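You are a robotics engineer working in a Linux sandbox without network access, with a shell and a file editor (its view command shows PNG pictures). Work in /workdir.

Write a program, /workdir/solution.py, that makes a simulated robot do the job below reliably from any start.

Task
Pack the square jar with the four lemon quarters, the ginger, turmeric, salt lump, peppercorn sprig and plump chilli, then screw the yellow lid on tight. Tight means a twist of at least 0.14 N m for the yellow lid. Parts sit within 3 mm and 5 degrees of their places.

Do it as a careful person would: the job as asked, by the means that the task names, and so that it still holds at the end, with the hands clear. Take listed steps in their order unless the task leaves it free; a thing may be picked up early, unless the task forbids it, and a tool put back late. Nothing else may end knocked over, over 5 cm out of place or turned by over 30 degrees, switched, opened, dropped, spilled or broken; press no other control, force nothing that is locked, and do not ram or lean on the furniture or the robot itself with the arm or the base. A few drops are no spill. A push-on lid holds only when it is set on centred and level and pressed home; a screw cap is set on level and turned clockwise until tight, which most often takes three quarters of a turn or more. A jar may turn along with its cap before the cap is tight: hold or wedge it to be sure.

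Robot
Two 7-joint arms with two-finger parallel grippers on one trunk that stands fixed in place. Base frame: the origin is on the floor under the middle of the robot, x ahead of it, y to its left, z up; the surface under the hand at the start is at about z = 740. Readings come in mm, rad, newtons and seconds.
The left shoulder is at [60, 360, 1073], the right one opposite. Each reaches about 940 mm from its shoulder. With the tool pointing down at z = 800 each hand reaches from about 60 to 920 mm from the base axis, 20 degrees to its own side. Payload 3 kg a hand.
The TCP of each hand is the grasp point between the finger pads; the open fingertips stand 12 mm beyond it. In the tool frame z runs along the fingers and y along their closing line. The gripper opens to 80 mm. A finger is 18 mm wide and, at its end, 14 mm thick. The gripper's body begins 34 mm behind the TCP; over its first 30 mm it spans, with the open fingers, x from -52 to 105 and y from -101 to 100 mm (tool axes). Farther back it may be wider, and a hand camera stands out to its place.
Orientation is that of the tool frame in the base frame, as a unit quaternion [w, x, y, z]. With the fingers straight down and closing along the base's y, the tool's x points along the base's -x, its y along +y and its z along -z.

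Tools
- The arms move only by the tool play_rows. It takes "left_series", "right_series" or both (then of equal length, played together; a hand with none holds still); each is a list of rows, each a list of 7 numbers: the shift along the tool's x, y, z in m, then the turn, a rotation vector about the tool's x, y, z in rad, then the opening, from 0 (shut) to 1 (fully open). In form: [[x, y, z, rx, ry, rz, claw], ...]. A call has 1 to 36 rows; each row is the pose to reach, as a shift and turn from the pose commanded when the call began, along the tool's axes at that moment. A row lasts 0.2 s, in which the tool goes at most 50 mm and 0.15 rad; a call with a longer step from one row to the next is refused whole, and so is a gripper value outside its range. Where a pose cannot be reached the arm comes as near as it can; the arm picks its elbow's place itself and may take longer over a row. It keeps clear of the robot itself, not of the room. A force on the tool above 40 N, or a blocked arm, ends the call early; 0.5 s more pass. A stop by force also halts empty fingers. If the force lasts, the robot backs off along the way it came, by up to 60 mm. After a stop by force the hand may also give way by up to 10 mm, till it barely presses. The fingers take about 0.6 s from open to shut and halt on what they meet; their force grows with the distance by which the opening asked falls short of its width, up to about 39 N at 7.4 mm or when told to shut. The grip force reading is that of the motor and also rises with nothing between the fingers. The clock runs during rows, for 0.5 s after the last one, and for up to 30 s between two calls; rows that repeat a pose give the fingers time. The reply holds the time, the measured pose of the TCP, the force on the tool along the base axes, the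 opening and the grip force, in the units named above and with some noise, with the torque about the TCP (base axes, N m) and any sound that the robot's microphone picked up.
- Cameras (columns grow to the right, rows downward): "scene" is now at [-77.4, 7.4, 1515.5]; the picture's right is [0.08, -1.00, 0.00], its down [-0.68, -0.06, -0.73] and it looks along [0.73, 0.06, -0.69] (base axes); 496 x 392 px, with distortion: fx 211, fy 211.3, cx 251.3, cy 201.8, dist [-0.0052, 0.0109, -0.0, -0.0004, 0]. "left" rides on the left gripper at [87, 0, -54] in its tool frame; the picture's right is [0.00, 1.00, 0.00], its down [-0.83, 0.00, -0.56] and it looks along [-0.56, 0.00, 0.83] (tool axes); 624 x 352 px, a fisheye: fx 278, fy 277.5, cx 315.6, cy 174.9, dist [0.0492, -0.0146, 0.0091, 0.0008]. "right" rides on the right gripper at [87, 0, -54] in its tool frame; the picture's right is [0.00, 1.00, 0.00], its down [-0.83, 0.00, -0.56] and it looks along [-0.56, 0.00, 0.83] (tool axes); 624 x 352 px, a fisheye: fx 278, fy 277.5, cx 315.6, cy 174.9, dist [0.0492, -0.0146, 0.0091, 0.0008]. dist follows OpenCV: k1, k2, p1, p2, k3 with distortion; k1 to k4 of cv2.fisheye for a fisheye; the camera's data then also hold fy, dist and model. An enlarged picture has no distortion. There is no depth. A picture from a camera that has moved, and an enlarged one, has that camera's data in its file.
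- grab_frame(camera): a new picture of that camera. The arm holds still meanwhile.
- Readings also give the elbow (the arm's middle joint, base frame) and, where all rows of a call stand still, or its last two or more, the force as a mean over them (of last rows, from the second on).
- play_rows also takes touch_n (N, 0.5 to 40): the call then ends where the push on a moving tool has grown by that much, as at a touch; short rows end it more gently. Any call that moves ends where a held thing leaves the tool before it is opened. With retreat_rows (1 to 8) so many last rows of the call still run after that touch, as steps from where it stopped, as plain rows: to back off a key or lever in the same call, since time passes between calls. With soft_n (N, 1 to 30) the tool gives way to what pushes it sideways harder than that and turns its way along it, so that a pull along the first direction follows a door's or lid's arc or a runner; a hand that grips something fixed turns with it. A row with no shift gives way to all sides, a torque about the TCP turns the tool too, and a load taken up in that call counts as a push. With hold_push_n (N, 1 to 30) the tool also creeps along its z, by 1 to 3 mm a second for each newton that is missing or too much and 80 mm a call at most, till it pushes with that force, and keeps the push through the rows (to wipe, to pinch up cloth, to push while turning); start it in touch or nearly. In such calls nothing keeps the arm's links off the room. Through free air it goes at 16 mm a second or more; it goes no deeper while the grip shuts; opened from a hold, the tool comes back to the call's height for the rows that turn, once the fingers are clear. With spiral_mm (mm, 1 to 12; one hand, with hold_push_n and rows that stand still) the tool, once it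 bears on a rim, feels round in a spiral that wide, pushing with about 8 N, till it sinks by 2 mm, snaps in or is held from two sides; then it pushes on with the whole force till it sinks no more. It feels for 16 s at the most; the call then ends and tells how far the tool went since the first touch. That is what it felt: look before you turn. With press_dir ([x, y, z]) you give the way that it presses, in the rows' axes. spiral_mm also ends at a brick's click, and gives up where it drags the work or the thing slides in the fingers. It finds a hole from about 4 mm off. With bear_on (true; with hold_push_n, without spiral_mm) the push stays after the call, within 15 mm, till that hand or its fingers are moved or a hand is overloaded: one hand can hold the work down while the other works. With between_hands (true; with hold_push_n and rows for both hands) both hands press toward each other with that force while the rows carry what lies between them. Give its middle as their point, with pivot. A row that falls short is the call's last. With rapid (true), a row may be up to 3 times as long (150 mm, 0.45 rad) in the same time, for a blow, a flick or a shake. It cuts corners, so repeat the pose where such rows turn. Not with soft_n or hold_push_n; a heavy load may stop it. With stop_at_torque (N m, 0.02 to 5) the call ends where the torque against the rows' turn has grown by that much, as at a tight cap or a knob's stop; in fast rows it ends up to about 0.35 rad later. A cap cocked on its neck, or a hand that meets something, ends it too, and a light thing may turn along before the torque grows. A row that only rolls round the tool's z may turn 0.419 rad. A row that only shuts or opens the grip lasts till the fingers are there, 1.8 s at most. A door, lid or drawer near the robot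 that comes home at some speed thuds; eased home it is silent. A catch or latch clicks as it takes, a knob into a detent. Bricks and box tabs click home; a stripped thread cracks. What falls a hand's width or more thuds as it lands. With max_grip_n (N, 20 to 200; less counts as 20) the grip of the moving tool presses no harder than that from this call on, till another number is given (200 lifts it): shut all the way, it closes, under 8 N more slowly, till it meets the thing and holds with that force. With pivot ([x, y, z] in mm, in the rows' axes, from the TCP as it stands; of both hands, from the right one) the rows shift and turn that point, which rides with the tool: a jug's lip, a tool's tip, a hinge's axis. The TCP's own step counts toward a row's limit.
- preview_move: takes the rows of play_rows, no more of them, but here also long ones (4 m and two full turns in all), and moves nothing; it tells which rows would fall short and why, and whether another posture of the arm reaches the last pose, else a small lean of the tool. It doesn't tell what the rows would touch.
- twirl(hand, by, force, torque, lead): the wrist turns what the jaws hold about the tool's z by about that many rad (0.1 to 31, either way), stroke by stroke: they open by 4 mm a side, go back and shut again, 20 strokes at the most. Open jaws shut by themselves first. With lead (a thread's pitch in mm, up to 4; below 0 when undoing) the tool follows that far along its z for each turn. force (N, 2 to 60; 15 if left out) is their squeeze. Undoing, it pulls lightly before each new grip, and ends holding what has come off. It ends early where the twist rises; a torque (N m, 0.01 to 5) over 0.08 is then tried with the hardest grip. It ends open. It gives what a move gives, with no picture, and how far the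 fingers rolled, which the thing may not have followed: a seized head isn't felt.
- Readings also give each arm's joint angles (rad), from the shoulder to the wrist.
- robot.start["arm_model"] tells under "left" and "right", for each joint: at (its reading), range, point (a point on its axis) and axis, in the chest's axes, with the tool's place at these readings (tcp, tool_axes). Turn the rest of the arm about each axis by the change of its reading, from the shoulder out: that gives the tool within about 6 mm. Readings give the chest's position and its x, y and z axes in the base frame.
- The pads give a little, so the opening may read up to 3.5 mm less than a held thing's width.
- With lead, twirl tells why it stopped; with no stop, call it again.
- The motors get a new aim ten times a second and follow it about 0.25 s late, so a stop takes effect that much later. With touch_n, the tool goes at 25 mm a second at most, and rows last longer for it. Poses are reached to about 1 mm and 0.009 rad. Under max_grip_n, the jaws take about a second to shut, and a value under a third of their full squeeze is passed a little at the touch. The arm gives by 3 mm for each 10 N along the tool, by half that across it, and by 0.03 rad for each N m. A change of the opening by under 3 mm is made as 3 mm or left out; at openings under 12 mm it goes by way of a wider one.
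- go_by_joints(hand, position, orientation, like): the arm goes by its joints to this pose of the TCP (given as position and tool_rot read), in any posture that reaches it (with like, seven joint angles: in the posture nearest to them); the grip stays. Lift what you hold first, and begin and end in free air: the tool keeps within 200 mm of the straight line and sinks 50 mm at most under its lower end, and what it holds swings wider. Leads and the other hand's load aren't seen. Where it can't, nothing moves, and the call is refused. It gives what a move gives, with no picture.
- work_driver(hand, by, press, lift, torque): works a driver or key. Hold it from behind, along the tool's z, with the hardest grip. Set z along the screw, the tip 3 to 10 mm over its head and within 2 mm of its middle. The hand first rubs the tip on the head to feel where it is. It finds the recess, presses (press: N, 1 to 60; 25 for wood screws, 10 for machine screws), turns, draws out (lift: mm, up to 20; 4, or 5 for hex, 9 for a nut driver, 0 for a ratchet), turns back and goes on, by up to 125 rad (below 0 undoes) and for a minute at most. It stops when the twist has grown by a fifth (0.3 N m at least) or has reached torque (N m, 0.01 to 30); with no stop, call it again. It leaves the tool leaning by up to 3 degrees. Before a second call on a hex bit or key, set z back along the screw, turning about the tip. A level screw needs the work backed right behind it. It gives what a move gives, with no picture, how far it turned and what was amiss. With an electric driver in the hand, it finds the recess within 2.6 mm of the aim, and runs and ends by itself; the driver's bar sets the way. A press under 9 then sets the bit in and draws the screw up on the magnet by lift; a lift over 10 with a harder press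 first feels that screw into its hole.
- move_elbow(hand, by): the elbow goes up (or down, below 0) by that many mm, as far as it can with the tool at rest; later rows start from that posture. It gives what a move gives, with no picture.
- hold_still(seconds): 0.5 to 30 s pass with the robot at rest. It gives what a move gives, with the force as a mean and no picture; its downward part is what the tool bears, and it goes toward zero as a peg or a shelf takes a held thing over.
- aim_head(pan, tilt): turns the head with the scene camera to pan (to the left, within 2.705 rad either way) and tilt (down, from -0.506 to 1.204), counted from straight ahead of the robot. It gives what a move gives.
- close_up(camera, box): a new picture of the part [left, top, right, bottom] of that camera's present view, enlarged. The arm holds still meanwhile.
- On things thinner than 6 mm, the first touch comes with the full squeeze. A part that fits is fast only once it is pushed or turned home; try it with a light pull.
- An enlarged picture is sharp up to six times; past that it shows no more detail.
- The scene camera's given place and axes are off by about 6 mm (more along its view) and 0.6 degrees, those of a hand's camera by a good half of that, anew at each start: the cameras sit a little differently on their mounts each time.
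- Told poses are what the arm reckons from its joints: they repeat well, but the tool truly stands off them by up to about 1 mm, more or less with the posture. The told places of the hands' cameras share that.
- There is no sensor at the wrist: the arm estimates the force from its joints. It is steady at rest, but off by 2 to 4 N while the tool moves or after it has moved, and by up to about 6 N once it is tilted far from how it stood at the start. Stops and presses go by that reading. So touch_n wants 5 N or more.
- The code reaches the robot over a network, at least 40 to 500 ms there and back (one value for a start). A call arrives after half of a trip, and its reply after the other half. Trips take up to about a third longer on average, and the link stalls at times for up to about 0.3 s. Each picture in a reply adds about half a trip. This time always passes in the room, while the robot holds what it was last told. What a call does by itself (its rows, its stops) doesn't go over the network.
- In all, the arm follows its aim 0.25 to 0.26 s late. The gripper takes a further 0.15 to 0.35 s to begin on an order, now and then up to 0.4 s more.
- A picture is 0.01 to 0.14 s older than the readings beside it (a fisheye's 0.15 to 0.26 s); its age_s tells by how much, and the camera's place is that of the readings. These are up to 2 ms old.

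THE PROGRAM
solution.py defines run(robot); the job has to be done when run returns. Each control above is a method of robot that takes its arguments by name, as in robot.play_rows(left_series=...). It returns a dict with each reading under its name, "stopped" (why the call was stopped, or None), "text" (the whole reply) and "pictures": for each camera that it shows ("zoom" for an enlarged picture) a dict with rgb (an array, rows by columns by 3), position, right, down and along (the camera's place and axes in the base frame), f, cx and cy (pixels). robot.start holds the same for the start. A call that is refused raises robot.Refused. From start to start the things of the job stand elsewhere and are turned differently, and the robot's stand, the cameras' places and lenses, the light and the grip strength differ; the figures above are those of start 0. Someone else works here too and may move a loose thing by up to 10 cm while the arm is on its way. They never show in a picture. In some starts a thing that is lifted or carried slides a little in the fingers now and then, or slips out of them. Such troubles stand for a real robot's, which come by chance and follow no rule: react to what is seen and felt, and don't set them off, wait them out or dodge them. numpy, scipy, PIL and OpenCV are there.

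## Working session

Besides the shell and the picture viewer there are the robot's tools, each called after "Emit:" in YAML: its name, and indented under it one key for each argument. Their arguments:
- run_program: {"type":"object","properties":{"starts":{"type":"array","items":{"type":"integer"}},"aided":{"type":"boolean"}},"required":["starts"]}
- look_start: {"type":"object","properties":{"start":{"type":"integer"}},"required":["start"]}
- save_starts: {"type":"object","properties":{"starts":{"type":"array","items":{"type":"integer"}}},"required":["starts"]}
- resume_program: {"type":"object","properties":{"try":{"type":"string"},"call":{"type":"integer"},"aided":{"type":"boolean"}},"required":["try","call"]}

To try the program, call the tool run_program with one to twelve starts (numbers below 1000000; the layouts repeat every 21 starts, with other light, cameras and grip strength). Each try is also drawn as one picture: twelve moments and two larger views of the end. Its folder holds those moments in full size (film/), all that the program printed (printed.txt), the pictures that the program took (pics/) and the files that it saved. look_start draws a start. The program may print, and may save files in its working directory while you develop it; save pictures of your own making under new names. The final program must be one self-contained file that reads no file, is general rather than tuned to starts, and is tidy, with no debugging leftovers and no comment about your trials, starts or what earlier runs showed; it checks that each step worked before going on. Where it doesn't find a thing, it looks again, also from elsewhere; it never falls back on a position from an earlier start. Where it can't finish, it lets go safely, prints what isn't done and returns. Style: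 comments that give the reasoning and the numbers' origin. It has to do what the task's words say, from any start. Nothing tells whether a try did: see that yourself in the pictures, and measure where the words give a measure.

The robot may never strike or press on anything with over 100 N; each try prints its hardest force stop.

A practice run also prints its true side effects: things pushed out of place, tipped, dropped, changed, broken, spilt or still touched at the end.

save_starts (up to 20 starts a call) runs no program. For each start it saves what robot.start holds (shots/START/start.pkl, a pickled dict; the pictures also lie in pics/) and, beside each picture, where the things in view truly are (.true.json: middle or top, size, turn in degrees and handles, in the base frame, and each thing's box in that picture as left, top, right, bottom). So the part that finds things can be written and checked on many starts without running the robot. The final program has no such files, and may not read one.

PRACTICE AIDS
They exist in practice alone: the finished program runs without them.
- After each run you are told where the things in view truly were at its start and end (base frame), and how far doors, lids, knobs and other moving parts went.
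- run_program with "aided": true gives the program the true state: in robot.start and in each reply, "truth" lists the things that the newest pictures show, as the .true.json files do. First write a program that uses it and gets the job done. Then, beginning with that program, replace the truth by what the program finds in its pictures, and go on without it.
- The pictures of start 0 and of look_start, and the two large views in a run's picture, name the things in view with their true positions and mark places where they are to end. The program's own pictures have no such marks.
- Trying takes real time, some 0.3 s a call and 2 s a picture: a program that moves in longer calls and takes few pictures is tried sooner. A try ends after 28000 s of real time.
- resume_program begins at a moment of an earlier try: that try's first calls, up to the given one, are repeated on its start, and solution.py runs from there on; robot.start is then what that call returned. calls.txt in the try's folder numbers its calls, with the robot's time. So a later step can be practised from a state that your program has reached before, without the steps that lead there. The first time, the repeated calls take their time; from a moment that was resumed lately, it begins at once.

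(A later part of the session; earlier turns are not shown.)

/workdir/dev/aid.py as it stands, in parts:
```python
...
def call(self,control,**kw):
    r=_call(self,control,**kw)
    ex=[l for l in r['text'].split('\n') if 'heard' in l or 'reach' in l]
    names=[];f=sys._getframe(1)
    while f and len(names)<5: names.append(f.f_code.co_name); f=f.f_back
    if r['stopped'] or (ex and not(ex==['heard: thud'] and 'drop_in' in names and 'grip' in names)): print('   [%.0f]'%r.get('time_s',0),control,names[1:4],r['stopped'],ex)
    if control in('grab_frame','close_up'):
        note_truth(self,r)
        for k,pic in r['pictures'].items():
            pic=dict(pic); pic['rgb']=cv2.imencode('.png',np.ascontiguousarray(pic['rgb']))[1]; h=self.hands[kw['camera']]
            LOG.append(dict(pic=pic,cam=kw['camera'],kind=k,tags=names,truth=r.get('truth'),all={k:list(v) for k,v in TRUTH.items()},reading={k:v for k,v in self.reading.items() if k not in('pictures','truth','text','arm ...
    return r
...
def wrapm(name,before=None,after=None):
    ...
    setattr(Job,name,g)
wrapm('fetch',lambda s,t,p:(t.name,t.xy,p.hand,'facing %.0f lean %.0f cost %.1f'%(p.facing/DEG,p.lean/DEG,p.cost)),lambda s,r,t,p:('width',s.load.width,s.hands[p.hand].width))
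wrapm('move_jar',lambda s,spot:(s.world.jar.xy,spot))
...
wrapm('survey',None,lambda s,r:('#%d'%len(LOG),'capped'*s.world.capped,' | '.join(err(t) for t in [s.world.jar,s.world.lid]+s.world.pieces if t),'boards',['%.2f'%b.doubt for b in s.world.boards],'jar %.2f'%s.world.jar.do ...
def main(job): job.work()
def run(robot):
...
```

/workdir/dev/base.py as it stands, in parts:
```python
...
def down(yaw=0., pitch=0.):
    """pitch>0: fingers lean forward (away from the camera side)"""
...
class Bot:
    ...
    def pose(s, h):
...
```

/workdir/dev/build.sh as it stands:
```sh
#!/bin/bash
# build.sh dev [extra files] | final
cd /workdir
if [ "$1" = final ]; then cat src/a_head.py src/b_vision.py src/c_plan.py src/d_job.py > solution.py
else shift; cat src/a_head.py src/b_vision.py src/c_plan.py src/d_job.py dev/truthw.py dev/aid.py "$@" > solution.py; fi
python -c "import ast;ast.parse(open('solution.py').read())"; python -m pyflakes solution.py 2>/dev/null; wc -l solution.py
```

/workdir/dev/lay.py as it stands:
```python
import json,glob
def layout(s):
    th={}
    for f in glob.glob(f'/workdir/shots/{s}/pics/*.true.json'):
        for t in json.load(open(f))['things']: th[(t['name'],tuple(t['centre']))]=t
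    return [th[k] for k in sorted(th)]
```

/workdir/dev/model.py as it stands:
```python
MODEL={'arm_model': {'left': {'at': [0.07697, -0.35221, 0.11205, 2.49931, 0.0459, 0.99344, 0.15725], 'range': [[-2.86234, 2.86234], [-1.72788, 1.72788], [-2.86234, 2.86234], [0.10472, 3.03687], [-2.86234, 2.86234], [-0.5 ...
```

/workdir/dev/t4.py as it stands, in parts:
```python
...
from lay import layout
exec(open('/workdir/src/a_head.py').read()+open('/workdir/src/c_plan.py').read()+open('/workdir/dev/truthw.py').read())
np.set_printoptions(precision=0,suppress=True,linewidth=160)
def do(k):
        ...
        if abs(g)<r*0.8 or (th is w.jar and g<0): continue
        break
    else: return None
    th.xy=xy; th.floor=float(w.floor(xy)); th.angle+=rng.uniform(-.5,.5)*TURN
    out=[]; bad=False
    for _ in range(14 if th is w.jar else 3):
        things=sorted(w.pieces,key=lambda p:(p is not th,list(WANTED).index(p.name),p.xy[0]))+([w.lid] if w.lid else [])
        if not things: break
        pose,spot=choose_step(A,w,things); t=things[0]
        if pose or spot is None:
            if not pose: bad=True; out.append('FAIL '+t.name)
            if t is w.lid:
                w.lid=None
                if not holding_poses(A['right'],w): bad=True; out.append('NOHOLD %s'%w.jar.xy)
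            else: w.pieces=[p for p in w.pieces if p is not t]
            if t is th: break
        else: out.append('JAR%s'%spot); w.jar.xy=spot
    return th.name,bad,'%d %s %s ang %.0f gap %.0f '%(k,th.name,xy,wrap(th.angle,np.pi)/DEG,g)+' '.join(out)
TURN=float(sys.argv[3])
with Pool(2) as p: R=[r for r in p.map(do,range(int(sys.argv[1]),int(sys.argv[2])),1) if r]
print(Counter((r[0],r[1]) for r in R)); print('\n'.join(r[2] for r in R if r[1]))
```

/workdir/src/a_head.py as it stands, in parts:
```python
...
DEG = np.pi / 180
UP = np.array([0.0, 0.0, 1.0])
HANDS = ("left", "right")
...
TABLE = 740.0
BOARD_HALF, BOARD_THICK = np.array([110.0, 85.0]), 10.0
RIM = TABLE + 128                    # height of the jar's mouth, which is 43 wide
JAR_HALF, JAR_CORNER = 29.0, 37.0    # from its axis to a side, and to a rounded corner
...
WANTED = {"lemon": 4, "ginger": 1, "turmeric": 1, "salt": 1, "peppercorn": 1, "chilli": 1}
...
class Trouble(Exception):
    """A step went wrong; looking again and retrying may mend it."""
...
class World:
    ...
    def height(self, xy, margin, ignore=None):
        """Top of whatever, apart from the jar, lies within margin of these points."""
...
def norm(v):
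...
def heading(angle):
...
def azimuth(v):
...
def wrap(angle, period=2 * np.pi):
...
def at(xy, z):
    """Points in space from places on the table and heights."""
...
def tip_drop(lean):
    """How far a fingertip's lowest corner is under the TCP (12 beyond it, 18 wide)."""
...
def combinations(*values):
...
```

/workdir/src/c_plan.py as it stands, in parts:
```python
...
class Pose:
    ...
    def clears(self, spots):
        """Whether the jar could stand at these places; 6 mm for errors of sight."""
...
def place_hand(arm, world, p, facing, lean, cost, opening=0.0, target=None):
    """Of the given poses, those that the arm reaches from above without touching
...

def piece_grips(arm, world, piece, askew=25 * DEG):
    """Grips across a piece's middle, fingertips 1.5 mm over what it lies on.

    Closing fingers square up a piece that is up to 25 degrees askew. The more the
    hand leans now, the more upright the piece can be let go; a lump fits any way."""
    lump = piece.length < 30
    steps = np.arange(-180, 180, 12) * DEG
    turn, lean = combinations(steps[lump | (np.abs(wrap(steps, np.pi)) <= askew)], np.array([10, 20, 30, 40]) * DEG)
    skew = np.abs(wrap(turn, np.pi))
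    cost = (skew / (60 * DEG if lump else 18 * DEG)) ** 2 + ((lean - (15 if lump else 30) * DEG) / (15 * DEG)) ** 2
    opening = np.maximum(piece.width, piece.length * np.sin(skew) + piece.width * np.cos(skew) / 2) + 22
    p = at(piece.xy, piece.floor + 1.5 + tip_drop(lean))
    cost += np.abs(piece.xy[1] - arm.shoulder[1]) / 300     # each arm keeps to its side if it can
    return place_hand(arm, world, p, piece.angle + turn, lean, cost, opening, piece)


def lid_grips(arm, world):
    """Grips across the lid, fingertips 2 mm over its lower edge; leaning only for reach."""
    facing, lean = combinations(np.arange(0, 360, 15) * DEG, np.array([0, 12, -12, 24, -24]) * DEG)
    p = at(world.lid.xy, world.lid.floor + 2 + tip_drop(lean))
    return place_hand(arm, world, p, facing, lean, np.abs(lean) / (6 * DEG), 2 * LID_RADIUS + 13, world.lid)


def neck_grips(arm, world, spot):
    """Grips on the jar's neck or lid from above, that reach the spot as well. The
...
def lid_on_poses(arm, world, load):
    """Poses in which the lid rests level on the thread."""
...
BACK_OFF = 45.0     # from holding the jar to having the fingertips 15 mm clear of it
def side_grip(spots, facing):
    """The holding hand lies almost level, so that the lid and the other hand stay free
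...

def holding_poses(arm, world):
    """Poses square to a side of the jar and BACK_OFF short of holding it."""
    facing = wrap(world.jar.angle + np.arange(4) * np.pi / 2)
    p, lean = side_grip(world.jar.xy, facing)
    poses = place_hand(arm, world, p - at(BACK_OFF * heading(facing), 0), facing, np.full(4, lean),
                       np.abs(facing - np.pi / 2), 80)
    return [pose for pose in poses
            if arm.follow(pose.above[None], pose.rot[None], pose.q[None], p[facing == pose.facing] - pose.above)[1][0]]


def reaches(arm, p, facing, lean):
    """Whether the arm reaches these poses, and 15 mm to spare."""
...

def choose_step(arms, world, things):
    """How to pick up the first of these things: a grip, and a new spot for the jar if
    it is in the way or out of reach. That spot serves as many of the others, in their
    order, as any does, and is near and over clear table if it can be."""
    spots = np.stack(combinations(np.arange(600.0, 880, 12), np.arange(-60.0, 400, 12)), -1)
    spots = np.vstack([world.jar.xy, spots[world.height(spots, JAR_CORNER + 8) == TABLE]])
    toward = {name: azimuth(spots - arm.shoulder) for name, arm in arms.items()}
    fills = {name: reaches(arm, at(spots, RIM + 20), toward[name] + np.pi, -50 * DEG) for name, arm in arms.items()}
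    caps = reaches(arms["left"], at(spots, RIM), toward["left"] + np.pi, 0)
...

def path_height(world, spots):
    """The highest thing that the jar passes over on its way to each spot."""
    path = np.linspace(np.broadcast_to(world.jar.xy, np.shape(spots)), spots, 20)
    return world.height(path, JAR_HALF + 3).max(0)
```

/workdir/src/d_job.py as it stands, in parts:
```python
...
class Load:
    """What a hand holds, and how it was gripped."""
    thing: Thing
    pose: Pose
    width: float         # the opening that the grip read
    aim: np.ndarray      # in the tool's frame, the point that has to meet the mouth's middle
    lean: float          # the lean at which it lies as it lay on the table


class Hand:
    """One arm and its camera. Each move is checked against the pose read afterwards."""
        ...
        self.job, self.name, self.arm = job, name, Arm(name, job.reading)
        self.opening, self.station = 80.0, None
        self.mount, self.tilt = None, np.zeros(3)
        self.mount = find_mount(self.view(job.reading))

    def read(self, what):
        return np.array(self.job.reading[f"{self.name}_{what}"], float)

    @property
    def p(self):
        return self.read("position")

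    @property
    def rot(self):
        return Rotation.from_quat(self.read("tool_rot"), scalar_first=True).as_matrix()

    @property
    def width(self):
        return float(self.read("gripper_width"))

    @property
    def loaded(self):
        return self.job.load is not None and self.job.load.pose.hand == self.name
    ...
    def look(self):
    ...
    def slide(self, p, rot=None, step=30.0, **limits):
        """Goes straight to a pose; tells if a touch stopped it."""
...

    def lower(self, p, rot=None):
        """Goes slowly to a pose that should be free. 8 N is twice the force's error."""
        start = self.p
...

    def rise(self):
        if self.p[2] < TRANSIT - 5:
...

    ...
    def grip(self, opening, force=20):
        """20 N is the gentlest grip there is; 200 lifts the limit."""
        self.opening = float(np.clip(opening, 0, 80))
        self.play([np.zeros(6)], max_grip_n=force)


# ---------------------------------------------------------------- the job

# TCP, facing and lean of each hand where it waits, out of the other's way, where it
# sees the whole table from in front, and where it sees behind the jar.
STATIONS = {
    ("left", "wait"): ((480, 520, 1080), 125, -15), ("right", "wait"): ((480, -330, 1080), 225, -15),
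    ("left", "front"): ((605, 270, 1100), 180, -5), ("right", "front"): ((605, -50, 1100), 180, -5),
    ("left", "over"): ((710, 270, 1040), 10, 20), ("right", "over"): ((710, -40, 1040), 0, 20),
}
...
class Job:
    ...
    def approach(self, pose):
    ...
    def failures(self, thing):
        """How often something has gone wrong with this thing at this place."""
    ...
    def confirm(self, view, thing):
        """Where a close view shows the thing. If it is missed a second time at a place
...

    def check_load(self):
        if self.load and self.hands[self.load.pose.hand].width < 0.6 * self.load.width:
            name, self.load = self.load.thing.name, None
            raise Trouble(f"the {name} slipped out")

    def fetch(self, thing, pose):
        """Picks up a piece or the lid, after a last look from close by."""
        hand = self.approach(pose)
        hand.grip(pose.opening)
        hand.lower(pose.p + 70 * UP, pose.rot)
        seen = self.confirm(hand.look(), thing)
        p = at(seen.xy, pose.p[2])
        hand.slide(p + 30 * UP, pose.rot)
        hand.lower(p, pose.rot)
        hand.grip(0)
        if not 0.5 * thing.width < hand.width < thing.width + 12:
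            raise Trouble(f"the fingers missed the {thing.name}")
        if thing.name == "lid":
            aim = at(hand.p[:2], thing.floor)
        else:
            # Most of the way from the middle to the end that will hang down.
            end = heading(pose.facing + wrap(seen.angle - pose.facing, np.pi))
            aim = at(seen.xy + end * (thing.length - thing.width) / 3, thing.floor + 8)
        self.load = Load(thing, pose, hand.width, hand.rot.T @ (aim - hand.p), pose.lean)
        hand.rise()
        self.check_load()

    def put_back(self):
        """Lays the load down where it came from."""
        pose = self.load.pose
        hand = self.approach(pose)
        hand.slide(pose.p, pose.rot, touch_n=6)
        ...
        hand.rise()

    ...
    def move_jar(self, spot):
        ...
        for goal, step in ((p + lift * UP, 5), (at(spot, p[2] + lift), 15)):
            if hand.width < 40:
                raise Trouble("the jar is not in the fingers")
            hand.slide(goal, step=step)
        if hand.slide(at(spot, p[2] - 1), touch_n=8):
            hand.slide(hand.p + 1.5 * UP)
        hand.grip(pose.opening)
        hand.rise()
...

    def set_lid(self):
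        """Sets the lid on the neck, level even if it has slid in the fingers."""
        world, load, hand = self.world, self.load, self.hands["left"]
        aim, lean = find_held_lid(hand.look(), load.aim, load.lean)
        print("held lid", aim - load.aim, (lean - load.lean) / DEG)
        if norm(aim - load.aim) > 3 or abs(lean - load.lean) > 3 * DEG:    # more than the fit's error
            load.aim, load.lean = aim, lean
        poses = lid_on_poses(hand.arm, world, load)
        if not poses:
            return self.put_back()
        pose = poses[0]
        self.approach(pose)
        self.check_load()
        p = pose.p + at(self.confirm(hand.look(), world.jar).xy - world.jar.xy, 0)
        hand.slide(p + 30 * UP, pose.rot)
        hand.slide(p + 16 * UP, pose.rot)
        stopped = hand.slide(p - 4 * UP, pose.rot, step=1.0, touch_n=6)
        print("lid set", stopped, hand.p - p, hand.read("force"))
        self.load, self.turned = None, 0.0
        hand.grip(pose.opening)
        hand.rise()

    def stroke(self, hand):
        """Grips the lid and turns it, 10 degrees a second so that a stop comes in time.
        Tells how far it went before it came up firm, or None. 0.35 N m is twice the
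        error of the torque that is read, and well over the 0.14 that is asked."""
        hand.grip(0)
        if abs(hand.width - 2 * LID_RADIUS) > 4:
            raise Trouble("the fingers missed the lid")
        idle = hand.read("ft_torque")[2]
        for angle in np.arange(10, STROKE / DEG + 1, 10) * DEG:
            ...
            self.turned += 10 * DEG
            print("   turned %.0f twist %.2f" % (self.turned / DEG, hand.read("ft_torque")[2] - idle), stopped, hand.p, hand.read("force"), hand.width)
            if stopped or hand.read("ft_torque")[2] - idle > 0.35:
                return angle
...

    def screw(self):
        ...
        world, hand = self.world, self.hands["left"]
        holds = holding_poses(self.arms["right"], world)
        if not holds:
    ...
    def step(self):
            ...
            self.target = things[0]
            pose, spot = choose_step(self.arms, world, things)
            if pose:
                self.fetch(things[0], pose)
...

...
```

```bash
cd /workdir && python - <<'E'
p='/workdir/src/c_plan.py'; s=open(p).read()
old=s[s.index('def piece_grips'):s.index('def lid_grips')]
s=s.replace(old,'''def piece_grips(arm, world, piece, cramped=False):
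    """Grips across a piece's middle, fingertips 1.5 mm over what it lies on.

    Closing fingers square up a piece that is askew. The more the hand leans now, the
    more upright the piece can be let go; a lump fits any way. Where it is cramped or
    far off, the grips have less room to spare and may be more askew."""
    lump = piece.length < 30
    askew, spare, leans = (48, 8, (0, 15, 30, 45, 60)) if cramped else (24, 22, (10, 20, 30, 40))
    turns = np.array([turn for turn in range(-180, 180, 12) if lump or abs(wrap(turn, 180)) <= askew])
    turn, lean = combinations(turns * DEG, np.array(leans) * DEG)
    skew = np.abs(wrap(turn, np.pi))
    cost = (skew / (60 * DEG if lump else 18 * DEG)) ** 2 + ((lean - (15 if lump else 30) * DEG) / (15 * DEG)) ** 2
    cost += np.abs(piece.xy[1] - arm.shoulder[1]) / 300     # each arm keeps to its side if it can
    opening = piece.width + spare + (0 if lump else 0.8 * (piece.length - piece.width) * np.sin(skew))
    p = at(piece.xy, piece.floor + 1.5 + tip_drop(lean))
    return place_hand(arm, world, p, piece.angle + turn, lean, cost, opening, piece)


''')
s=s.replace('''def holding_poses(arm, world):
    """Poses square to a side of the jar and BACK_OFF short of holding it."""
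    facing = wrap(world.jar.angle + np.arange(4) * np.pi / 2)
    p, lean = side_grip(world.jar.xy, facing)''','''def holding_poses(arm, world, spot):
    """Poses square to a side of the jar and BACK_OFF short of holding it at the spot."""
    facing = wrap(world.jar.angle + np.arange(4) * np.pi / 2)
    p, lean = side_grip(spot, facing)''')
old=s[s.index('def choose_step'):s.index('def path_height')]
s=s.replace(old,'''def choose_step(arms, world, things, cramped):
    """How to go on with the first of these things: a grip on it, or else a new spot for
    the jar, which is in the way or out of reach. That spot serves as many of the others,
    in their order, as any does, and is near and over clear table if it can be."""
    spots = np.stack(combinations(np.arange(600.0, 880, 12), np.arange(-60.0, 400, 12)), -1)
    spots = np.vstack([world.jar.xy, spots[world.height(spots, JAR_CORNER + 8) == TABLE]])
    toward = {name: azimuth(spots - arm.shoulder) for name, arm in arms.items()}
    fills = {name: reaches(arm, at(spots, RIM + 20), toward[name] + np.pi, -50 * DEG) for name, arm in arms.items()}
    caps = reaches(arms["left"], at(spots, RIM), toward["left"] + np.pi, 0)
    sides = wrap(world.jar.angle + np.arange(4) * np.pi / 2)
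    caps &= np.any([reaches(arms["right"], side_grip(spots, side)[0], side, 87 * DEG) for side in sides], 0)

    def can_hold(spot):
        return things[0] is not world.lid or holding_poses(arms["right"], world, spot)

    served, going = np.zeros(len(spots)), np.ones(len(spots), bool)
    for thing in things:
        if thing is world.lid:
            options = [(pose, caps) for pose in lid_grips(arms["left"], world)]
        else:
            options = [(pose, fills[name]) for name, arm in arms.items() for pose in piece_grips(arm, world, thing, cramped)]
        options = [(pose, usable & pose.clears(spots)) for pose, usable in options]
        if thing is things[0]:
            grips = [pose for pose, free in options if free[0]]
            if grips and can_hold(spots[0]):
                return min(grips, key=lambda pose: pose.cost), None
        going &= np.any([free for _, free in options] + [np.zeros_like(going)], 0)
        served += going
    bumps = path_height(world, spots) - TABLE
    order = np.argsort(norm(spots - spots[0]) + 10 * bumps - 200 * served)
    for spot in spots[order[served[order] > 0][:60]]:
        if can_hold(spot) and any(neck_grips(arm, world, spot) for arm in arms.values()):
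            return None, spot
    return None, None


''')
open(p,'w').write(s)
p='/workdir/dev/t4.py'; s=open(p).read()
s=s.replace("pose,spot=choose_step(A,w,things); t=things[0]","pose,spot=choose_step(A,w,things,False); t=things[0]\n        if not pose and spot is None: pose,spot=choose_step(A,w,things,True); out.append('cramped')")
s=s.replace("holding_poses(A['right'],w)","holding_poses(A['right'],w,w.jar.xy)")
s=s.replace("range(int(sys.argv[1]),int(sys.argv[2]))","(range(int(sys.argv[1]),int(sys.argv[2])) if len(sys.argv)<5 else list(map(int,sys.argv[4:])))")
open(p,'w').write(s)
E
export OMP_NUM_THREADS=1 OPENBLAS_NUM_THREADS=1; time python dev/t4.py 0 0 3 9 16 19 26 30 38 40 45 54 57 60 71 74 103 106 112 115 116 124 125 129 144 148 149 158 165 177 178 183 207 229 230 241 243 253 254 255
```

```text
Counter({('peppercorn', True): 8, ('jar', False): 6, ('lemon', False): 6, ('lemon', True): 5, ('turmeric', False): 2, ('peppercorn', False): 2, ('ginger', False): 2, ('turmeric', True): 2, ('ginger', True): 1, ('chilli', False): 1, ('chilli', True): 1, ('salt', False): 1})
16 peppercorn [950.   2.] ang 45 gap 29 cramped FAIL peppercorn
19 peppercorn [932.  13.] ang -12 gap 39 cramped FAIL peppercorn
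38 lemon [874. 226.] ang 42 gap 19 cramped FAIL lemon
40 peppercorn [919.  19.] ang -77 gap 26 cramped FAIL peppercorn
54 ginger [699.  37.] ang -26 gap 15 cramped FAIL ginger
74 lemon [825. 186.] ang -3 gap 27 cramped FAIL lemon
103 peppercorn [856.  52.] ang 61 gap 21 cramped FAIL peppercorn
116 lemon [934. 370.] ang 70 gap 18 cramped FAIL lemon
129 peppercorn [896. -33.] ang -18 gap 37 cramped FAIL peppercorn
158 turmeric [603. -71.] ang -86 gap 25 cramped FAIL turmeric
165 peppercorn [939. -59.] ang -79 gap 45 cramped FAIL peppercorn
177 chilli [ 930. -167.] ang -54 gap 17 cramped FAIL chilli
230 peppercorn [836. -23.] ang -85 gap 23 cramped FAIL peppercorn
241 turmeric [ 694. -144.] ang 0 gap 19 cramped FAIL turmeric
253 peppercorn [944.   9.] ang 40 gap 18 cramped FAIL peppercorn
254 lemon [973. 207.] ang -53 gap 28 cramped FAIL lemon
255 lemon [874. 202.] ang 1 gap 19 cramped FAIL lemon
real	0m52.403s
user	1m41.267s
sys	0m0.136s
```

```bash
cd /workdir && python - <<'E'
p='/workdir/src/c_plan.py'; s=open(p).read()
old=s[s.index('def piece_grips'):s.index('def lid_grips')]
s=s.replace(old,'''def piece_grips(arm, world, piece, cramped):
    """Grips across a piece's middle, with the fingertips just over what it lies on.

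    Closing fingers square up a piece that is askew. The more the hand leans now, the
    more upright the piece can be let go; a lump fits any way. Where it is cramped or
    far off, the grips have less room to spare, and may be higher and more askew."""
    lump = piece.length < 30
    if cramped:
        askew, spare, leans, lifts = 48, 8, (0, 15, 30, 45, 60), (1.5, 6, BOARD_THICK + 0.5)
    else:
        askew, spare, leans, lifts = 24, 22, (10, 20, 30, 40), (1.5,)
    turns = np.array([turn for turn in range(-180, 180, 12) if lump or abs(wrap(turn, 180)) <= askew])
    turn, lean, lift = combinations(turns * DEG, np.array(leans) * DEG, lifts)
    skew = np.abs(wrap(turn, np.pi))
    cost = (skew / (60 * DEG if lump else 18 * DEG)) ** 2 + ((lean - (15 if lump else 30) * DEG) / (15 * DEG)) ** 2
    cost += lift + np.abs(piece.xy[1] - arm.shoulder[1]) / 300     # each arm keeps to its side if it can
    opening = piece.width + spare + (0 if lump else 0.8 * (piece.length - piece.width) * np.sin(skew))
    p = at(piece.xy, piece.floor + lift + tip_drop(lean))
    return place_hand(arm, world, p, piece.angle + turn, lean, cost, opening, piece)


''')
open(p,'w').write(s)
E
export OMP_NUM_THREADS=1 OPENBLAS_NUM_THREADS=1; time python dev/t4.py 0 0 3 16 19 38 40 54 74 103 116 129 158 165 177 230 241 253 254 255; grep -h "moved" runs/01[45]_start3/out.txt 2>/dev/null | head -5; ls runs | tr '\n' ' ' | cut -c1-900
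```

```text
Counter({('peppercorn', True): 6, ('lemon', False): 4, ('peppercorn', False): 2, ('turmeric', False): 2, ('ginger', False): 1, ('chilli', True): 1, ('lemon', True): 1})
16 peppercorn [950.   2.] ang 45 gap 29 cramped FAIL peppercorn
19 peppercorn [932.  13.] ang -12 gap 39 cramped FAIL peppercorn
40 peppercorn [919.  19.] ang -77 gap 26 cramped FAIL peppercorn
129 peppercorn [896. -33.] ang -18 gap 37 cramped FAIL peppercorn
165 peppercorn [939. -59.] ang -79 gap 45 cramped FAIL peppercorn
177 chilli [ 930. -167.] ang -54 gap 17 cramped FAIL chilli
253 peppercorn [944.   9.] ang 40 gap 18 cramped FAIL peppercorn
254 lemon [973. 207.] ang -53 gap 28 cramped FAIL lemon
   [329] moved yellow lid [627.0, 135.0, 748.0] -> [625.0, 66.0, 748.0] yaw -81.0 -82.0 tilt 0 hands [627.5, 135.1, 808.7] [479.5, -330.1, 1080.2]
   [339] moved yellow lid [625.0, 66.0, 748.0] -> [624.0, 37.0, 748.0] yaw -82.0 -83.0 tilt 0 hands [749.8, 280.1, 1040.2] [479.5, -330.0, 1080.2]
   [373] moved yellow lid [763.0, 105.0, 956.0] -> [763.0, 105.0, 867.0] yaw -83.0 -83.0 tilt 0 hands [763.2, 105.4, 962.8] [480.0, -329.8, 1080.3]
   [485] moved yellow lid [763.0, 105.0, 867.0] -> [763.0, 105.0, 863.0] yaw -83.0 -83.0 tilt 0 hands [762.8, 104.9, 962.7] [750.2, 100.0, 807.7]
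002_start1 004_start0 005_start0 006_start0 007_start0 008_start0 009_start0 010_start0 011_start0 012_start0 013_start0 014_start0 014_start1 015_start11 015_start16 015_start2 015_start3 015_start4 015_start5 015_start7 015_start8 016_start0 017_start10 017_start12 017_start13 017_start14 017_start15 017_start17 017_start18 017_start19 017_start20 017_start22 017_start6 017_start9 018_start15 019_start15 020_start15 021_start15 022_start6 023_start6 024_start6 025_start6 026_start30 026_start31 026_start32 026_start33 026_start34 026_start35 026_start36 026_start37 026_start38 026_start39 026_start40 026_start41 
real	0m24.003s
user	0m45.693s
sys	0m0.147s
```

```bash
cd /workdir && python - <<'E'
p='/workdir/src/d_job.py'; s=open(p).read()
def rep(a,b):
    global s
    assert s.count(a)==1,(s.count(a),a)
    s=s.replace(a,b)
def between(a,b,new):
    global s
    i=s.index(a); j=s.index(b,i); s=s[:i]+new+s[j:]

rep('''    width: float         # the opening that the grip read
''','')
rep('''    @property
    def loaded(self):''','''    @property
    def holds(self):
        """Empty fingers either bear no force or have shut on each other."""
        return self.read("gripper_force") > 2 and self.width > 4

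    @property
    def loaded(self):''')
between('    def lower(self','    def rise','''    def lower(self, p, rot=None, early=0.0):
        """Goes slowly to a pose that should be free, or nearly so: a touch may end the
        move that much early. 8 N is twice the force's error."""
        start = self.p
        if not self.slide(p, rot, touch_n=8):
            return
        if norm(self.p - p) > early:
            self.slide(start, step=10)
            raise Trouble(f"the {self.name} hand touched something")
        self.slide(self.p + 1.5 * UP)

''')
rep('''        self.play([np.zeros(6)], max_grip_n=force)
''','''        self.play([np.zeros(6)], max_grip_n=force)

    def pinch(self):
        """Even the gentlest grip can crush the soft pieces. They are 14 to 15 mm thick
        and the squeeze grows by 4 N a mm, so asking for 11.5 holds them with about 12 N."""
        self.grip(11.5)
        if self.read("gripper_force") < 5:
            self.grip(8.5)       # caught by a thin end
''')
between('    def check_load','    def put_back','''    def check_load(self):
        if self.load and not self.hands[self.load.pose.hand].holds:
            name, self.load = self.load.thing.name, None
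            raise Trouble(f"the {name} slipped out")

    def fetch(self, thing, pose):
        """Picks up a piece or the lid, after a last look from close by."""
        hand = self.approach(pose)
        hand.grip(pose.opening)
        hand.lower(pose.p + 70 * UP, pose.rot)
        seen = self.confirm(hand.look(), thing)
        p = at(seen.xy, pose.p[2])
        hand.slide(p + 30 * UP, pose.rot)
        # A board that was not seen is felt; after a miss, so is one that is not there.
        deeper = BOARD_THICK * (self.failures(thing) > 1)
        hand.lower(p - deeper * UP, pose.rot, early=deeper + BOARD_THICK + 1)
        floor = thing.floor + BOARD_THICK * round((hand.p[2] - p[2]) / BOARD_THICK)
        if thing.name == "lid":
            hand.grip(0, 200)
            aim = at(hand.p[:2], floor)
        else:
            hand.pinch()
            # Most of the way from the middle to the end that will hang down.
            aim = at(hand.p[:2] + heading(pose.facing) * (thing.length - thing.width) / 3, floor + 8)
        if not (hand.holds and 0.5 * thing.width < hand.width < thing.width + 12):
            raise Trouble(f"the fingers missed the {thing.name}")
        self.load = Load(thing, pose, hand.rot.T @ (aim - hand.p), pose.lean)
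        hand.rise()
        self.check_load()

''')
rep('''            if hand.width < 40:
                raise Trouble("the jar is not in the fingers")
            hand.slide(goal, step=step)
        if hand.slide(at(spot, p[2] - 1), touch_n=8):
            hand.slide(hand.p + 1.5 * UP)
''','''            if not hand.holds:
                raise Trouble("the jar is not in the fingers")
            hand.slide(goal, step=step)
        hand.lower(at(spot, p[2] - 1), early=np.inf)
''')
between('    def set_lid','    def stroke','''    def set_lid(self):
        """Sets the lid on the neck, level even if it has slid in the fingers."""
        world, load, hand = self.world, self.load, self.hands["left"]
        aim, lean = find_held_lid(hand.look(), load.aim, load.lean)
        if norm(aim - load.aim) > 4.5 or abs(lean - load.lean) > 4 * DEG:    # more than the fit's error
            load.aim, load.lean = aim, lean
        poses = lid_on_poses(hand.arm, world, load)
        if not poses:
            return self.put_back()
        pose = poses[0]
        self.approach(pose)
        self.check_load()
        p = pose.p + at(self.confirm(hand.look(), world.jar).xy - world.jar.xy, 0)
        hand.slide(p + 40 * UP, pose.rot)
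        hand.lower(p + 16 * UP, pose.rot)
        self.seat(hand, p, pose.rot)
        self.load = None
        hand.grip(pose.opening)
        hand.rise()

    def seat(self, hand, p, rot):
        """Lowers the lid till it rests on the thread, as it should with the TCP at p. It
        has 2 mm of play; farther off it lands on the rim, 9 higher, and is felt into place."""
        if not hand.slide(p - 6 * UP, rot, step=1.0, touch_n=6):
            raise Trouble("the lid found no neck to rest on")
        if hand.p[2] > p[2] + 3.5:
            hand.play([np.zeros(6)] * 5, hold_push_n=8, spiral_mm=7, press_dir=(-UP @ rot).tolist())
        self.turned = 0.0

''')
rep('''            print("   turned %.0f twist %.2f" % (self.turned / DEG, hand.read("ft_torque")[2] - idle), stopped, hand.p, hand.read("force"), hand.width)
''','')
rep('holding_poses(self.arms["right"], world)','holding_poses(self.arms["right"], world, world.jar.xy)')
rep('''            pose, spot = choose_step(self.arms, world, things)
''','''            pose, spot = choose_step(self.arms, world, things, cramped=False)
            if pose is None and spot is None:
                pose, spot = choose_step(self.arms, world, things, cramped=True)
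''')
open(p,'w').write(s)

p='/workdir/dev/aid.py'; s=open(p).read()
rep("('width',s.load.width,s.hands[p.hand].width)","('width',s.hands[p.hand].width,'force',s.hands[p.hand].read('gripper_force'))")
rep("def main(job)",'''_held=find_held_lid
def find_held_lid(v,aim,lean):
    r=_held(v,aim,lean); print('held lid',r[0]-aim,'%.1f'%((r[1]-lean)/DEG)); return r
wrapm('seat',None,lambda s,r,h,p,rot:(h.p-p,))
_play=Hand.play
def play(self,steps,**k):
    r=_play(self,steps,**k)
    if 'stop_at_torque' in k: print('   turned %.0f torque %.2f'%(self.job.turned/DEG+10,self.read('ft_torque')[2]),r,self.p,self.read('force'),self.width)
    return r
Hand.play=play
def main(job)''')
rep("r['stopped'],ex)","(r['stopped'] or '').replace('the force on the tool changed by as much as was asked','touch')[:70],ex)")
open(p,'w').write(s)
E
cat > dev/res.py <<'E'

# ======== resume harness: RES=dict(cal=..., load=...) is set by the experiment file
exec_model=None
def make(robot):
    robot.start.update(MODEL)
    global find_mount
    find_mount=lambda v:None
    robot.start['pictures']={h:robot.grab_frame(camera=h)['pictures'][h] for h in HANDS}
    job=Job(robot)
    for h,(m,t) in CAL.items():
        hand=job.hands[h]; hand.mount,hand.tilt=np.array(m),np.array(t)*DEG; hand.opening=0.0 if hand.holds else hand.width
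        for (n,st),(p,_,_) in STATIONS.items():
            if n==h and norm(hand.p-p)<5: hand.station=st
    job.calibrate=lambda:None
    return job
def peek(job,tag,cam='left',names=('square jar','yellow lid')):
    T=job.robot.grab_frame(camera=cam)['truth']
    print('PEEK',tag,[(t['name'][:9],t['centre'],t['yaw'],t['tilt']) for t in T if t['name'] in names]); return {t['name']:t for t in T}
E
head -c 300 dev/model.py; echo; head -1 runs/017_start6/out.txt
cat > /tmp/x2.py <<'E'
CAL={'left':CALL,'right':CALR}
def main(job):
    job.packed=dict(WANTED); hand=job.hands['left']; rot=hand.rot
    T=peek(job,'start'); hand.grip(0,200)
    for d,ang in ((4,0),(4,60),(4,150),(7,60),(7,150),(10,240)):
        T=peek(job,'held'); jar=np.array(T['square jar']['centre']); rel=hand.p-T['yellow lid']['centre']
        p=np.r_[jar[:2]+rel[:2]+d*heading(ang*DEG),867+rel[2]]
        hand.slide(p+14*UP,rot); hand.slide(p-4*UP,rot,step=1.0,touch_n=6); z=hand.p-p
        hand.grip(74); hand.slide(hand.p+30*UP,rot); T=peek(job,'released %d %d %s'%(d,ang,z))
        if T['yellow lid']['centre'][2]<860: break
        hand.slide(np.array(T['yellow lid']['centre'])+[0,0,6],rot); hand.grip(0,200); hand.slide(hand.p+25*UP,rot)
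E
python - <<'E'
import re
l=open('/workdir/runs/017_start6/out.txt').readline(); a=[[float(x) for x in re.findall(r'-?\d+\.?\d*',m)] for m in re.findall(r'\[(.*?)\]',l)]
s=open('/tmp/x2.py').read().replace('CALL',str(a[:2])).replace('CALR',str(a[2:])); open('/tmp/x2.py','w').write(s); print(s.split('\n')[0])
E
dev/build.sh dev dev/model.py dev/res.py /tmp/x2.py
```

```text
MODEL={'arm_model': {'left': {'at': [0.07697, -0.35221, 0.11205, 2.49931, 0.0459, 0.99344, 0.15725], 'range': [[-2.86234, 2.86234], [-1.72788, 1.72788], [-2.86234, 2.86234], [0.10472, 3.03687], [-2.86234, 2.86234], [-0.57596, 3.12414], [-3.64774, 2.07694]], 'point': [[60.0, 360.0, 0.0], [60.0, 360.0
       calibrate (array([ 85.6,   1.1, -50.9]), array([-0.3,  0.3, -0.2])) (array([ 92.6,   0.5, -56.1]), array([-0.3,  0.1, -0.2]))
CAL={'left':[[85.6, 1.1, -50.9], [-0.3, 0.3, -0.2]],'right':[[92.6, 0.5, -56.1], [-0.3, 0.1, -0.2]]}
1325 solution.py
```

Emit:
resume_program:
  try: "017_start6"
  call: 243
  aided: true

```text
start 6: the program ran to its end; ended at 596 s after 55 calls; force stops 0; side effects: none; picture: runs/032_start6/film.png
truly, at the start (base frame, mm): square jar middle [795.0, 125.0, 804.0], turned -102.0 degrees; lemon quarter middle [679.0, 351.0, 759.0], turned -42.0 degrees; lemon quarter middle [689.0, 271.0, 759.0], turned -17.0 degrees; lemon quarter middle [774.0, 368.0, 759.0], turned -25.0 degrees; lemon quarter middle [784.0, 293.0, 759.0], turned -50.0 degrees; ginger knob middle [688.0, -28.0, 759.0], turned -55.0 degrees; turmeric finger middle [686.0, -112.0, 758.0], turned -40.0 degrees; rock salt lump middle [749.0, -75.0, 759.0], turned -130.0 degrees; peppercorn sprig middle [811.0, -34.0, 757.0], turned -45.0 degrees; plump chilli middle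 [805.0, -131.0, 757.0], turned -47.0 degrees; yellow lid middle [663.0, 93.0, 748.0], turned -96.0 degrees; lemon board middle [732.0, 327.0, 745.0], turned -77.0 degrees; spice board middle [750.0, -74.0, 745.0], turned -95.0 degrees
truly, at the end (base frame, mm): square jar middle [774.0, 117.0, 804.0], turned -101.0 degrees; yellow lid middle [774.0, -76.0, 758.0], turned 58.0 degrees; spice board middle [750.0, -74.0, 745.0], turned -95.0 degrees; lemon board middle [732.0, 327.0, 745.0], turned -77.0 degrees
```

```bash
cd /workdir && cat $(ls -d runs/0*_start6 | tail -1)/out.txt | cut -c1-200
```

```text
PEEK start [('square ja', [780.0, 120.0, 804.0], -103.0, 0), ('yellow li', [779.0, 118.0, 957.0], -81.0, 0)]
PEEK held [('square ja', [780.0, 120.0, 804.0], -103.0, 0), ('yellow li', [779.0, 118.0, 957.0], -81.0, 0)]
   [539] play_rows ['play', 'slide', 'main'] stopped in row 10 (left hand): touch; the commanded pose now lies on t []
PEEK released 4 0 [-0.1 -0.2  8.7] [('square ja', [780.0, 120.0, 804.0], -103.0, 0), ('yellow li', [780.0, 120.0, 867.0], -81.0, 0)]
PEEK held [('square ja', [780.0, 120.0, 804.0], -103.0, 0), ('yellow li', [780.0, 120.0, 894.0], -81.0, 0)]
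   [549] play_rows ['play', 'slide', 'main'] stopped in row 9 (left hand): touch; the commanded pose now lies on th []
PEEK released 4 60 [ 0.3 -0.3 10.3] [('square ja', [780.0, 120.0, 804.0], -103.0, 0), ('yellow li', [780.0, 120.0, 867.0], -82.0, 0)]
   [556] play_rows ['play', 'slide', 'main'] stopped in row 1 (left hand): the held thing left the tool; the comman []
PEEK held [('square ja', [780.0, 119.0, 804.0], -103.0, 0), ('yellow li', [780.0, 119.0, 867.0], -82.0, 0)]
PEEK released 4 150 [ 0.3 -0.2 -3.6] [('square ja', [780.0, 119.0, 804.0], -103.0, 0), ('yellow li', [780.0, 119.0, 867.0], -82.0, 0)]
PEEK held [('square ja', [780.0, 118.0, 827.0], -103.0, 1), ('yellow li', [780.0, 118.0, 893.0], -82.0, 1)]
   [572] play_rows ['play', 'slide', 'main'] stopped in row 9 (left hand): touch; the commanded pose now lies on th []
PEEK released 7 60 [0.3 0.4 9.3] [('square ja', [779.0, 118.0, 804.0], -103.0, 0), ('yellow li', [786.0, 128.0, 869.0], -78.0, 29)]
PEEK held [('square ja', [779.0, 118.0, 804.0], -103.0, 0), ('yellow li', [785.0, 128.0, 895.0], -77.0, 30)]
   [583] play_rows ['play', 'slide', 'main'] stopped in row 11 (left hand): touch; the commanded pose now lies on t []
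PEEK released 7 150 [ 0.4 -0.8  9.7] [('square ja', [775.0, 117.0, 804.0], -101.0, 0), ('yellow li', [775.0, 117.0, 867.0], -78.0, 0)]
PEEK held [('square ja', [775.0, 117.0, 821.0], -101.0, 0), ('yellow li', [775.0, 117.0, 893.0], -78.0, 0)]
   [593] play_rows ['play', 'slide', 'main'] stopped in row 11 (left hand): touch; the commanded pose now lies on t []
   [594] play_rows ['play', 'grip', 'main']  ['heard: thud']
PEEK released 10 240 [ 0.7 -0.2  9.6] [('square ja', [774.0, 117.0, 804.0], -101.0, 0), ('yellow li', [774.0, -76.0, 758.0], 58.0, 180)]
end 595.2 cpu 0 [('lemon ', 773.0), ('rock s', 784.0)]
```

```bash
cd /workdir && ls && ls src dev && wc -l src/* && cat dev/build.sh && cat src/a_head.py
```

```text
dev
pics
runs
shots
solution.py
src
start0
tab.py
tab2.py
dev:
aid.py
ba.py
base.py
build.sh
cam.py
col.py
data.py
e1.py
ev.py
ex.py
kin.py
lay.py
model.py
mont.py
raw.py
res.py
rimset.py
scenes.py
t.py
t2.py
t3.py
t4.py
truthw.py
v1.py
v10.py
v11.py
v12.py
v2.py
v3.py
v3h.py
v4.py
v5.py
v6.py
v7.py
v8.py
v9.py

src:
a_head.py
b_vision.py
c_plan.py
d_job.py
  135 src/a_head.py
  340 src/b_vision.py
  284 src/c_plan.py
  443 src/d_job.py
 1202 total
#!/bin/bash
# build.sh dev [extra files] | final
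cd /workdir
if [ "$1" = final ]; then cat src/a_head.py src/b_vision.py src/c_plan.py src/d_job.py > solution.py
else shift; cat src/a_head.py src/b_vision.py src/c_plan.py src/d_job.py dev/truthw.py dev/aid.py "$@" > solution.py; fi
python -c "import ast;ast.parse(open('solution.py').read())"; python -m pyflakes solution.py 2>/dev/null; wc -l solution.py
"""Pack a square jar with nine pieces of fruit and spice and screw its lid on.

The pieces are as long as the jar's mouth is wide, so each is gripped with the hand
leaning one way and let go with it leaning the other: it enters end first. The hand
is 200 mm wide and the jar is taller than the fingers are long, so the jar is set
aside where it is in the way, and put back at the end. One hand holds the jar while
the other turns the lid. Lengths are in mm and angles in rad, in the base frame.
"""
from collections import Counter
from dataclasses import dataclass, field
from functools import cached_property

import cv2
import numpy as np
from scipy import ndimage, optimize
from scipy.spatial import cKDTree
from scipy.spatial.transform import Rotation

DEG = np.pi / 180
UP = np.array([0.0, 0.0, 1.0])
HANDS = ("left", "right")

# Sizes of the things, measured in pictures from the hand cameras.
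TABLE = 740.0
BOARD_HALF, BOARD_THICK = np.array([110.0, 85.0]), 10.0
RIM = TABLE + 128                    # height of the jar's mouth, which is 43 wide
JAR_HALF, JAR_CORNER = 29.0, 37.0    # from its axis to a side, and to a rounded corner
LID_RADIUS, LID_HEIGHT = 28.6, 16.0
SEATED, CAPPED = RIM - 9, RIM - 11   # the lid's lower edge, resting on the thread and half on
PIECE_HEIGHT = 19.0                  # the tallest; the flattest is 15
SIZES = {"lemon": (45, 18), "ginger": (35, 20), "turmeric": (38, 15), "salt": (23, 22),
         "peppercorn": (45, 15), "chilli": (38, 16)}
WANTED = {"lemon": 4, "ginger": 1, "turmeric": 1, "salt": 1, "peppercorn": 1, "chilli": 1}

# The part of the table that is searched: all of it that an arm can reach.
AREA = (520.0, 1040.0, -220.0, 560.0)
TABLE_CORNER = np.array([542.0, -197.0])    # the near right one, and 7 for the robot's stand
# From this height the hand, and what it holds, passes over the jar even where a
# move by joints sags.
TRANSIT = RIM + 95


class Trouble(Exception):
    """A step went wrong; looking again and retrying may mend it."""


@dataclass
class Thing:
    """Something that lies or stands on the table."""
    name: str
    xy: np.ndarray
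    floor: float = TABLE     # height of what it rests on
    angle: float = 0.0       # direction of its long axis, or of a side
    length: float = 0.0
    width: float = 0.0
    doubt: float = 0.0       # ranks the sightings of one thing


@dataclass
class World:
    """What was last seen on the table."""
    jar: Thing = None
    lid: Thing = None        # while it lies on the table
    capped: bool = False     # the lid is on the jar
    pieces: list = field(default_factory=list)
    boards: list = field(default_factory=list)

    def board_gap(self, xy):
        """Distance to the nearest board's edge, below zero on a board."""
        gap = np.full(np.shape(xy)[:-1], 1e3)
        for board in self.boards:
            out = np.abs((xy - board.xy) @ turn2(board.angle)) - BOARD_HALF
            gap = np.minimum(gap, norm(np.maximum(out, 0)) + np.minimum(out.max(-1), 0))
        return gap

    def floor(self, xy, margin=0.0):
        return TABLE + BOARD_THICK * (self.board_gap(xy) < margin)

    def height(self, xy, margin, ignore=None):
        """Top of whatever, apart from the jar, lies within margin of these points."""
        top = self.floor(xy, margin)
        for thing in self.pieces + [self.lid]:
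            if thing is None or thing is ignore:
                continue
            local = np.abs((xy - thing.xy) @ turn2(thing.angle))
            local[..., 0] = np.maximum(local[..., 0] - (thing.length - thing.width) / 2, 0)
            tall = LID_HEIGHT if thing is self.lid else PIECE_HEIGHT
            near = norm(local) < thing.width / 2 + margin
            top = np.where(near, np.maximum(top, thing.floor + tall), top)
        return top


def norm(v):
    return np.linalg.norm(v, axis=-1)


def heading(angle):
    return np.stack([np.cos(angle), np.sin(angle)], -1)


def azimuth(v):
    return np.arctan2(v[..., 1], v[..., 0])


def turn2(angle):
    c, s = np.cos(angle), np.sin(angle)
    return np.array([[c, -s], [s, c]])


def wrap(angle, period=2 * np.pi):
    return (angle + period / 2) % period - period / 2


def at(xy, z):
    """Points in space from places on the table and heights."""
    xy, z = np.asarray(xy, float), np.asarray(z, float)[..., None]
    shape = np.broadcast_shapes(xy.shape[:-1], z.shape[:-1])
    return np.concatenate([np.broadcast_to(xy, shape + (2,)), np.broadcast_to(z, shape + (1,))], -1)


def tool_axes(facing, lean=0.0):
    """The tool's axes with its camera's side toward the direction `facing` and the
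    fingers swung by `lean` from straight down toward that side (the camera rises)."""
    angles = np.stack(np.broadcast_arrays(facing, np.negative(lean)), -1)
    return Rotation.from_euler("ZY", angles).as_matrix() * [1, -1, -1]


def tip_drop(lean):
    """How far a fingertip's lowest corner is under the TCP (12 beyond it, 18 wide)."""
    return 12 * np.cos(lean) + 9 * np.abs(np.sin(lean))


def combinations(*values):
    return [v.ravel() for v in np.meshgrid(*values, indexing="ij")]
```

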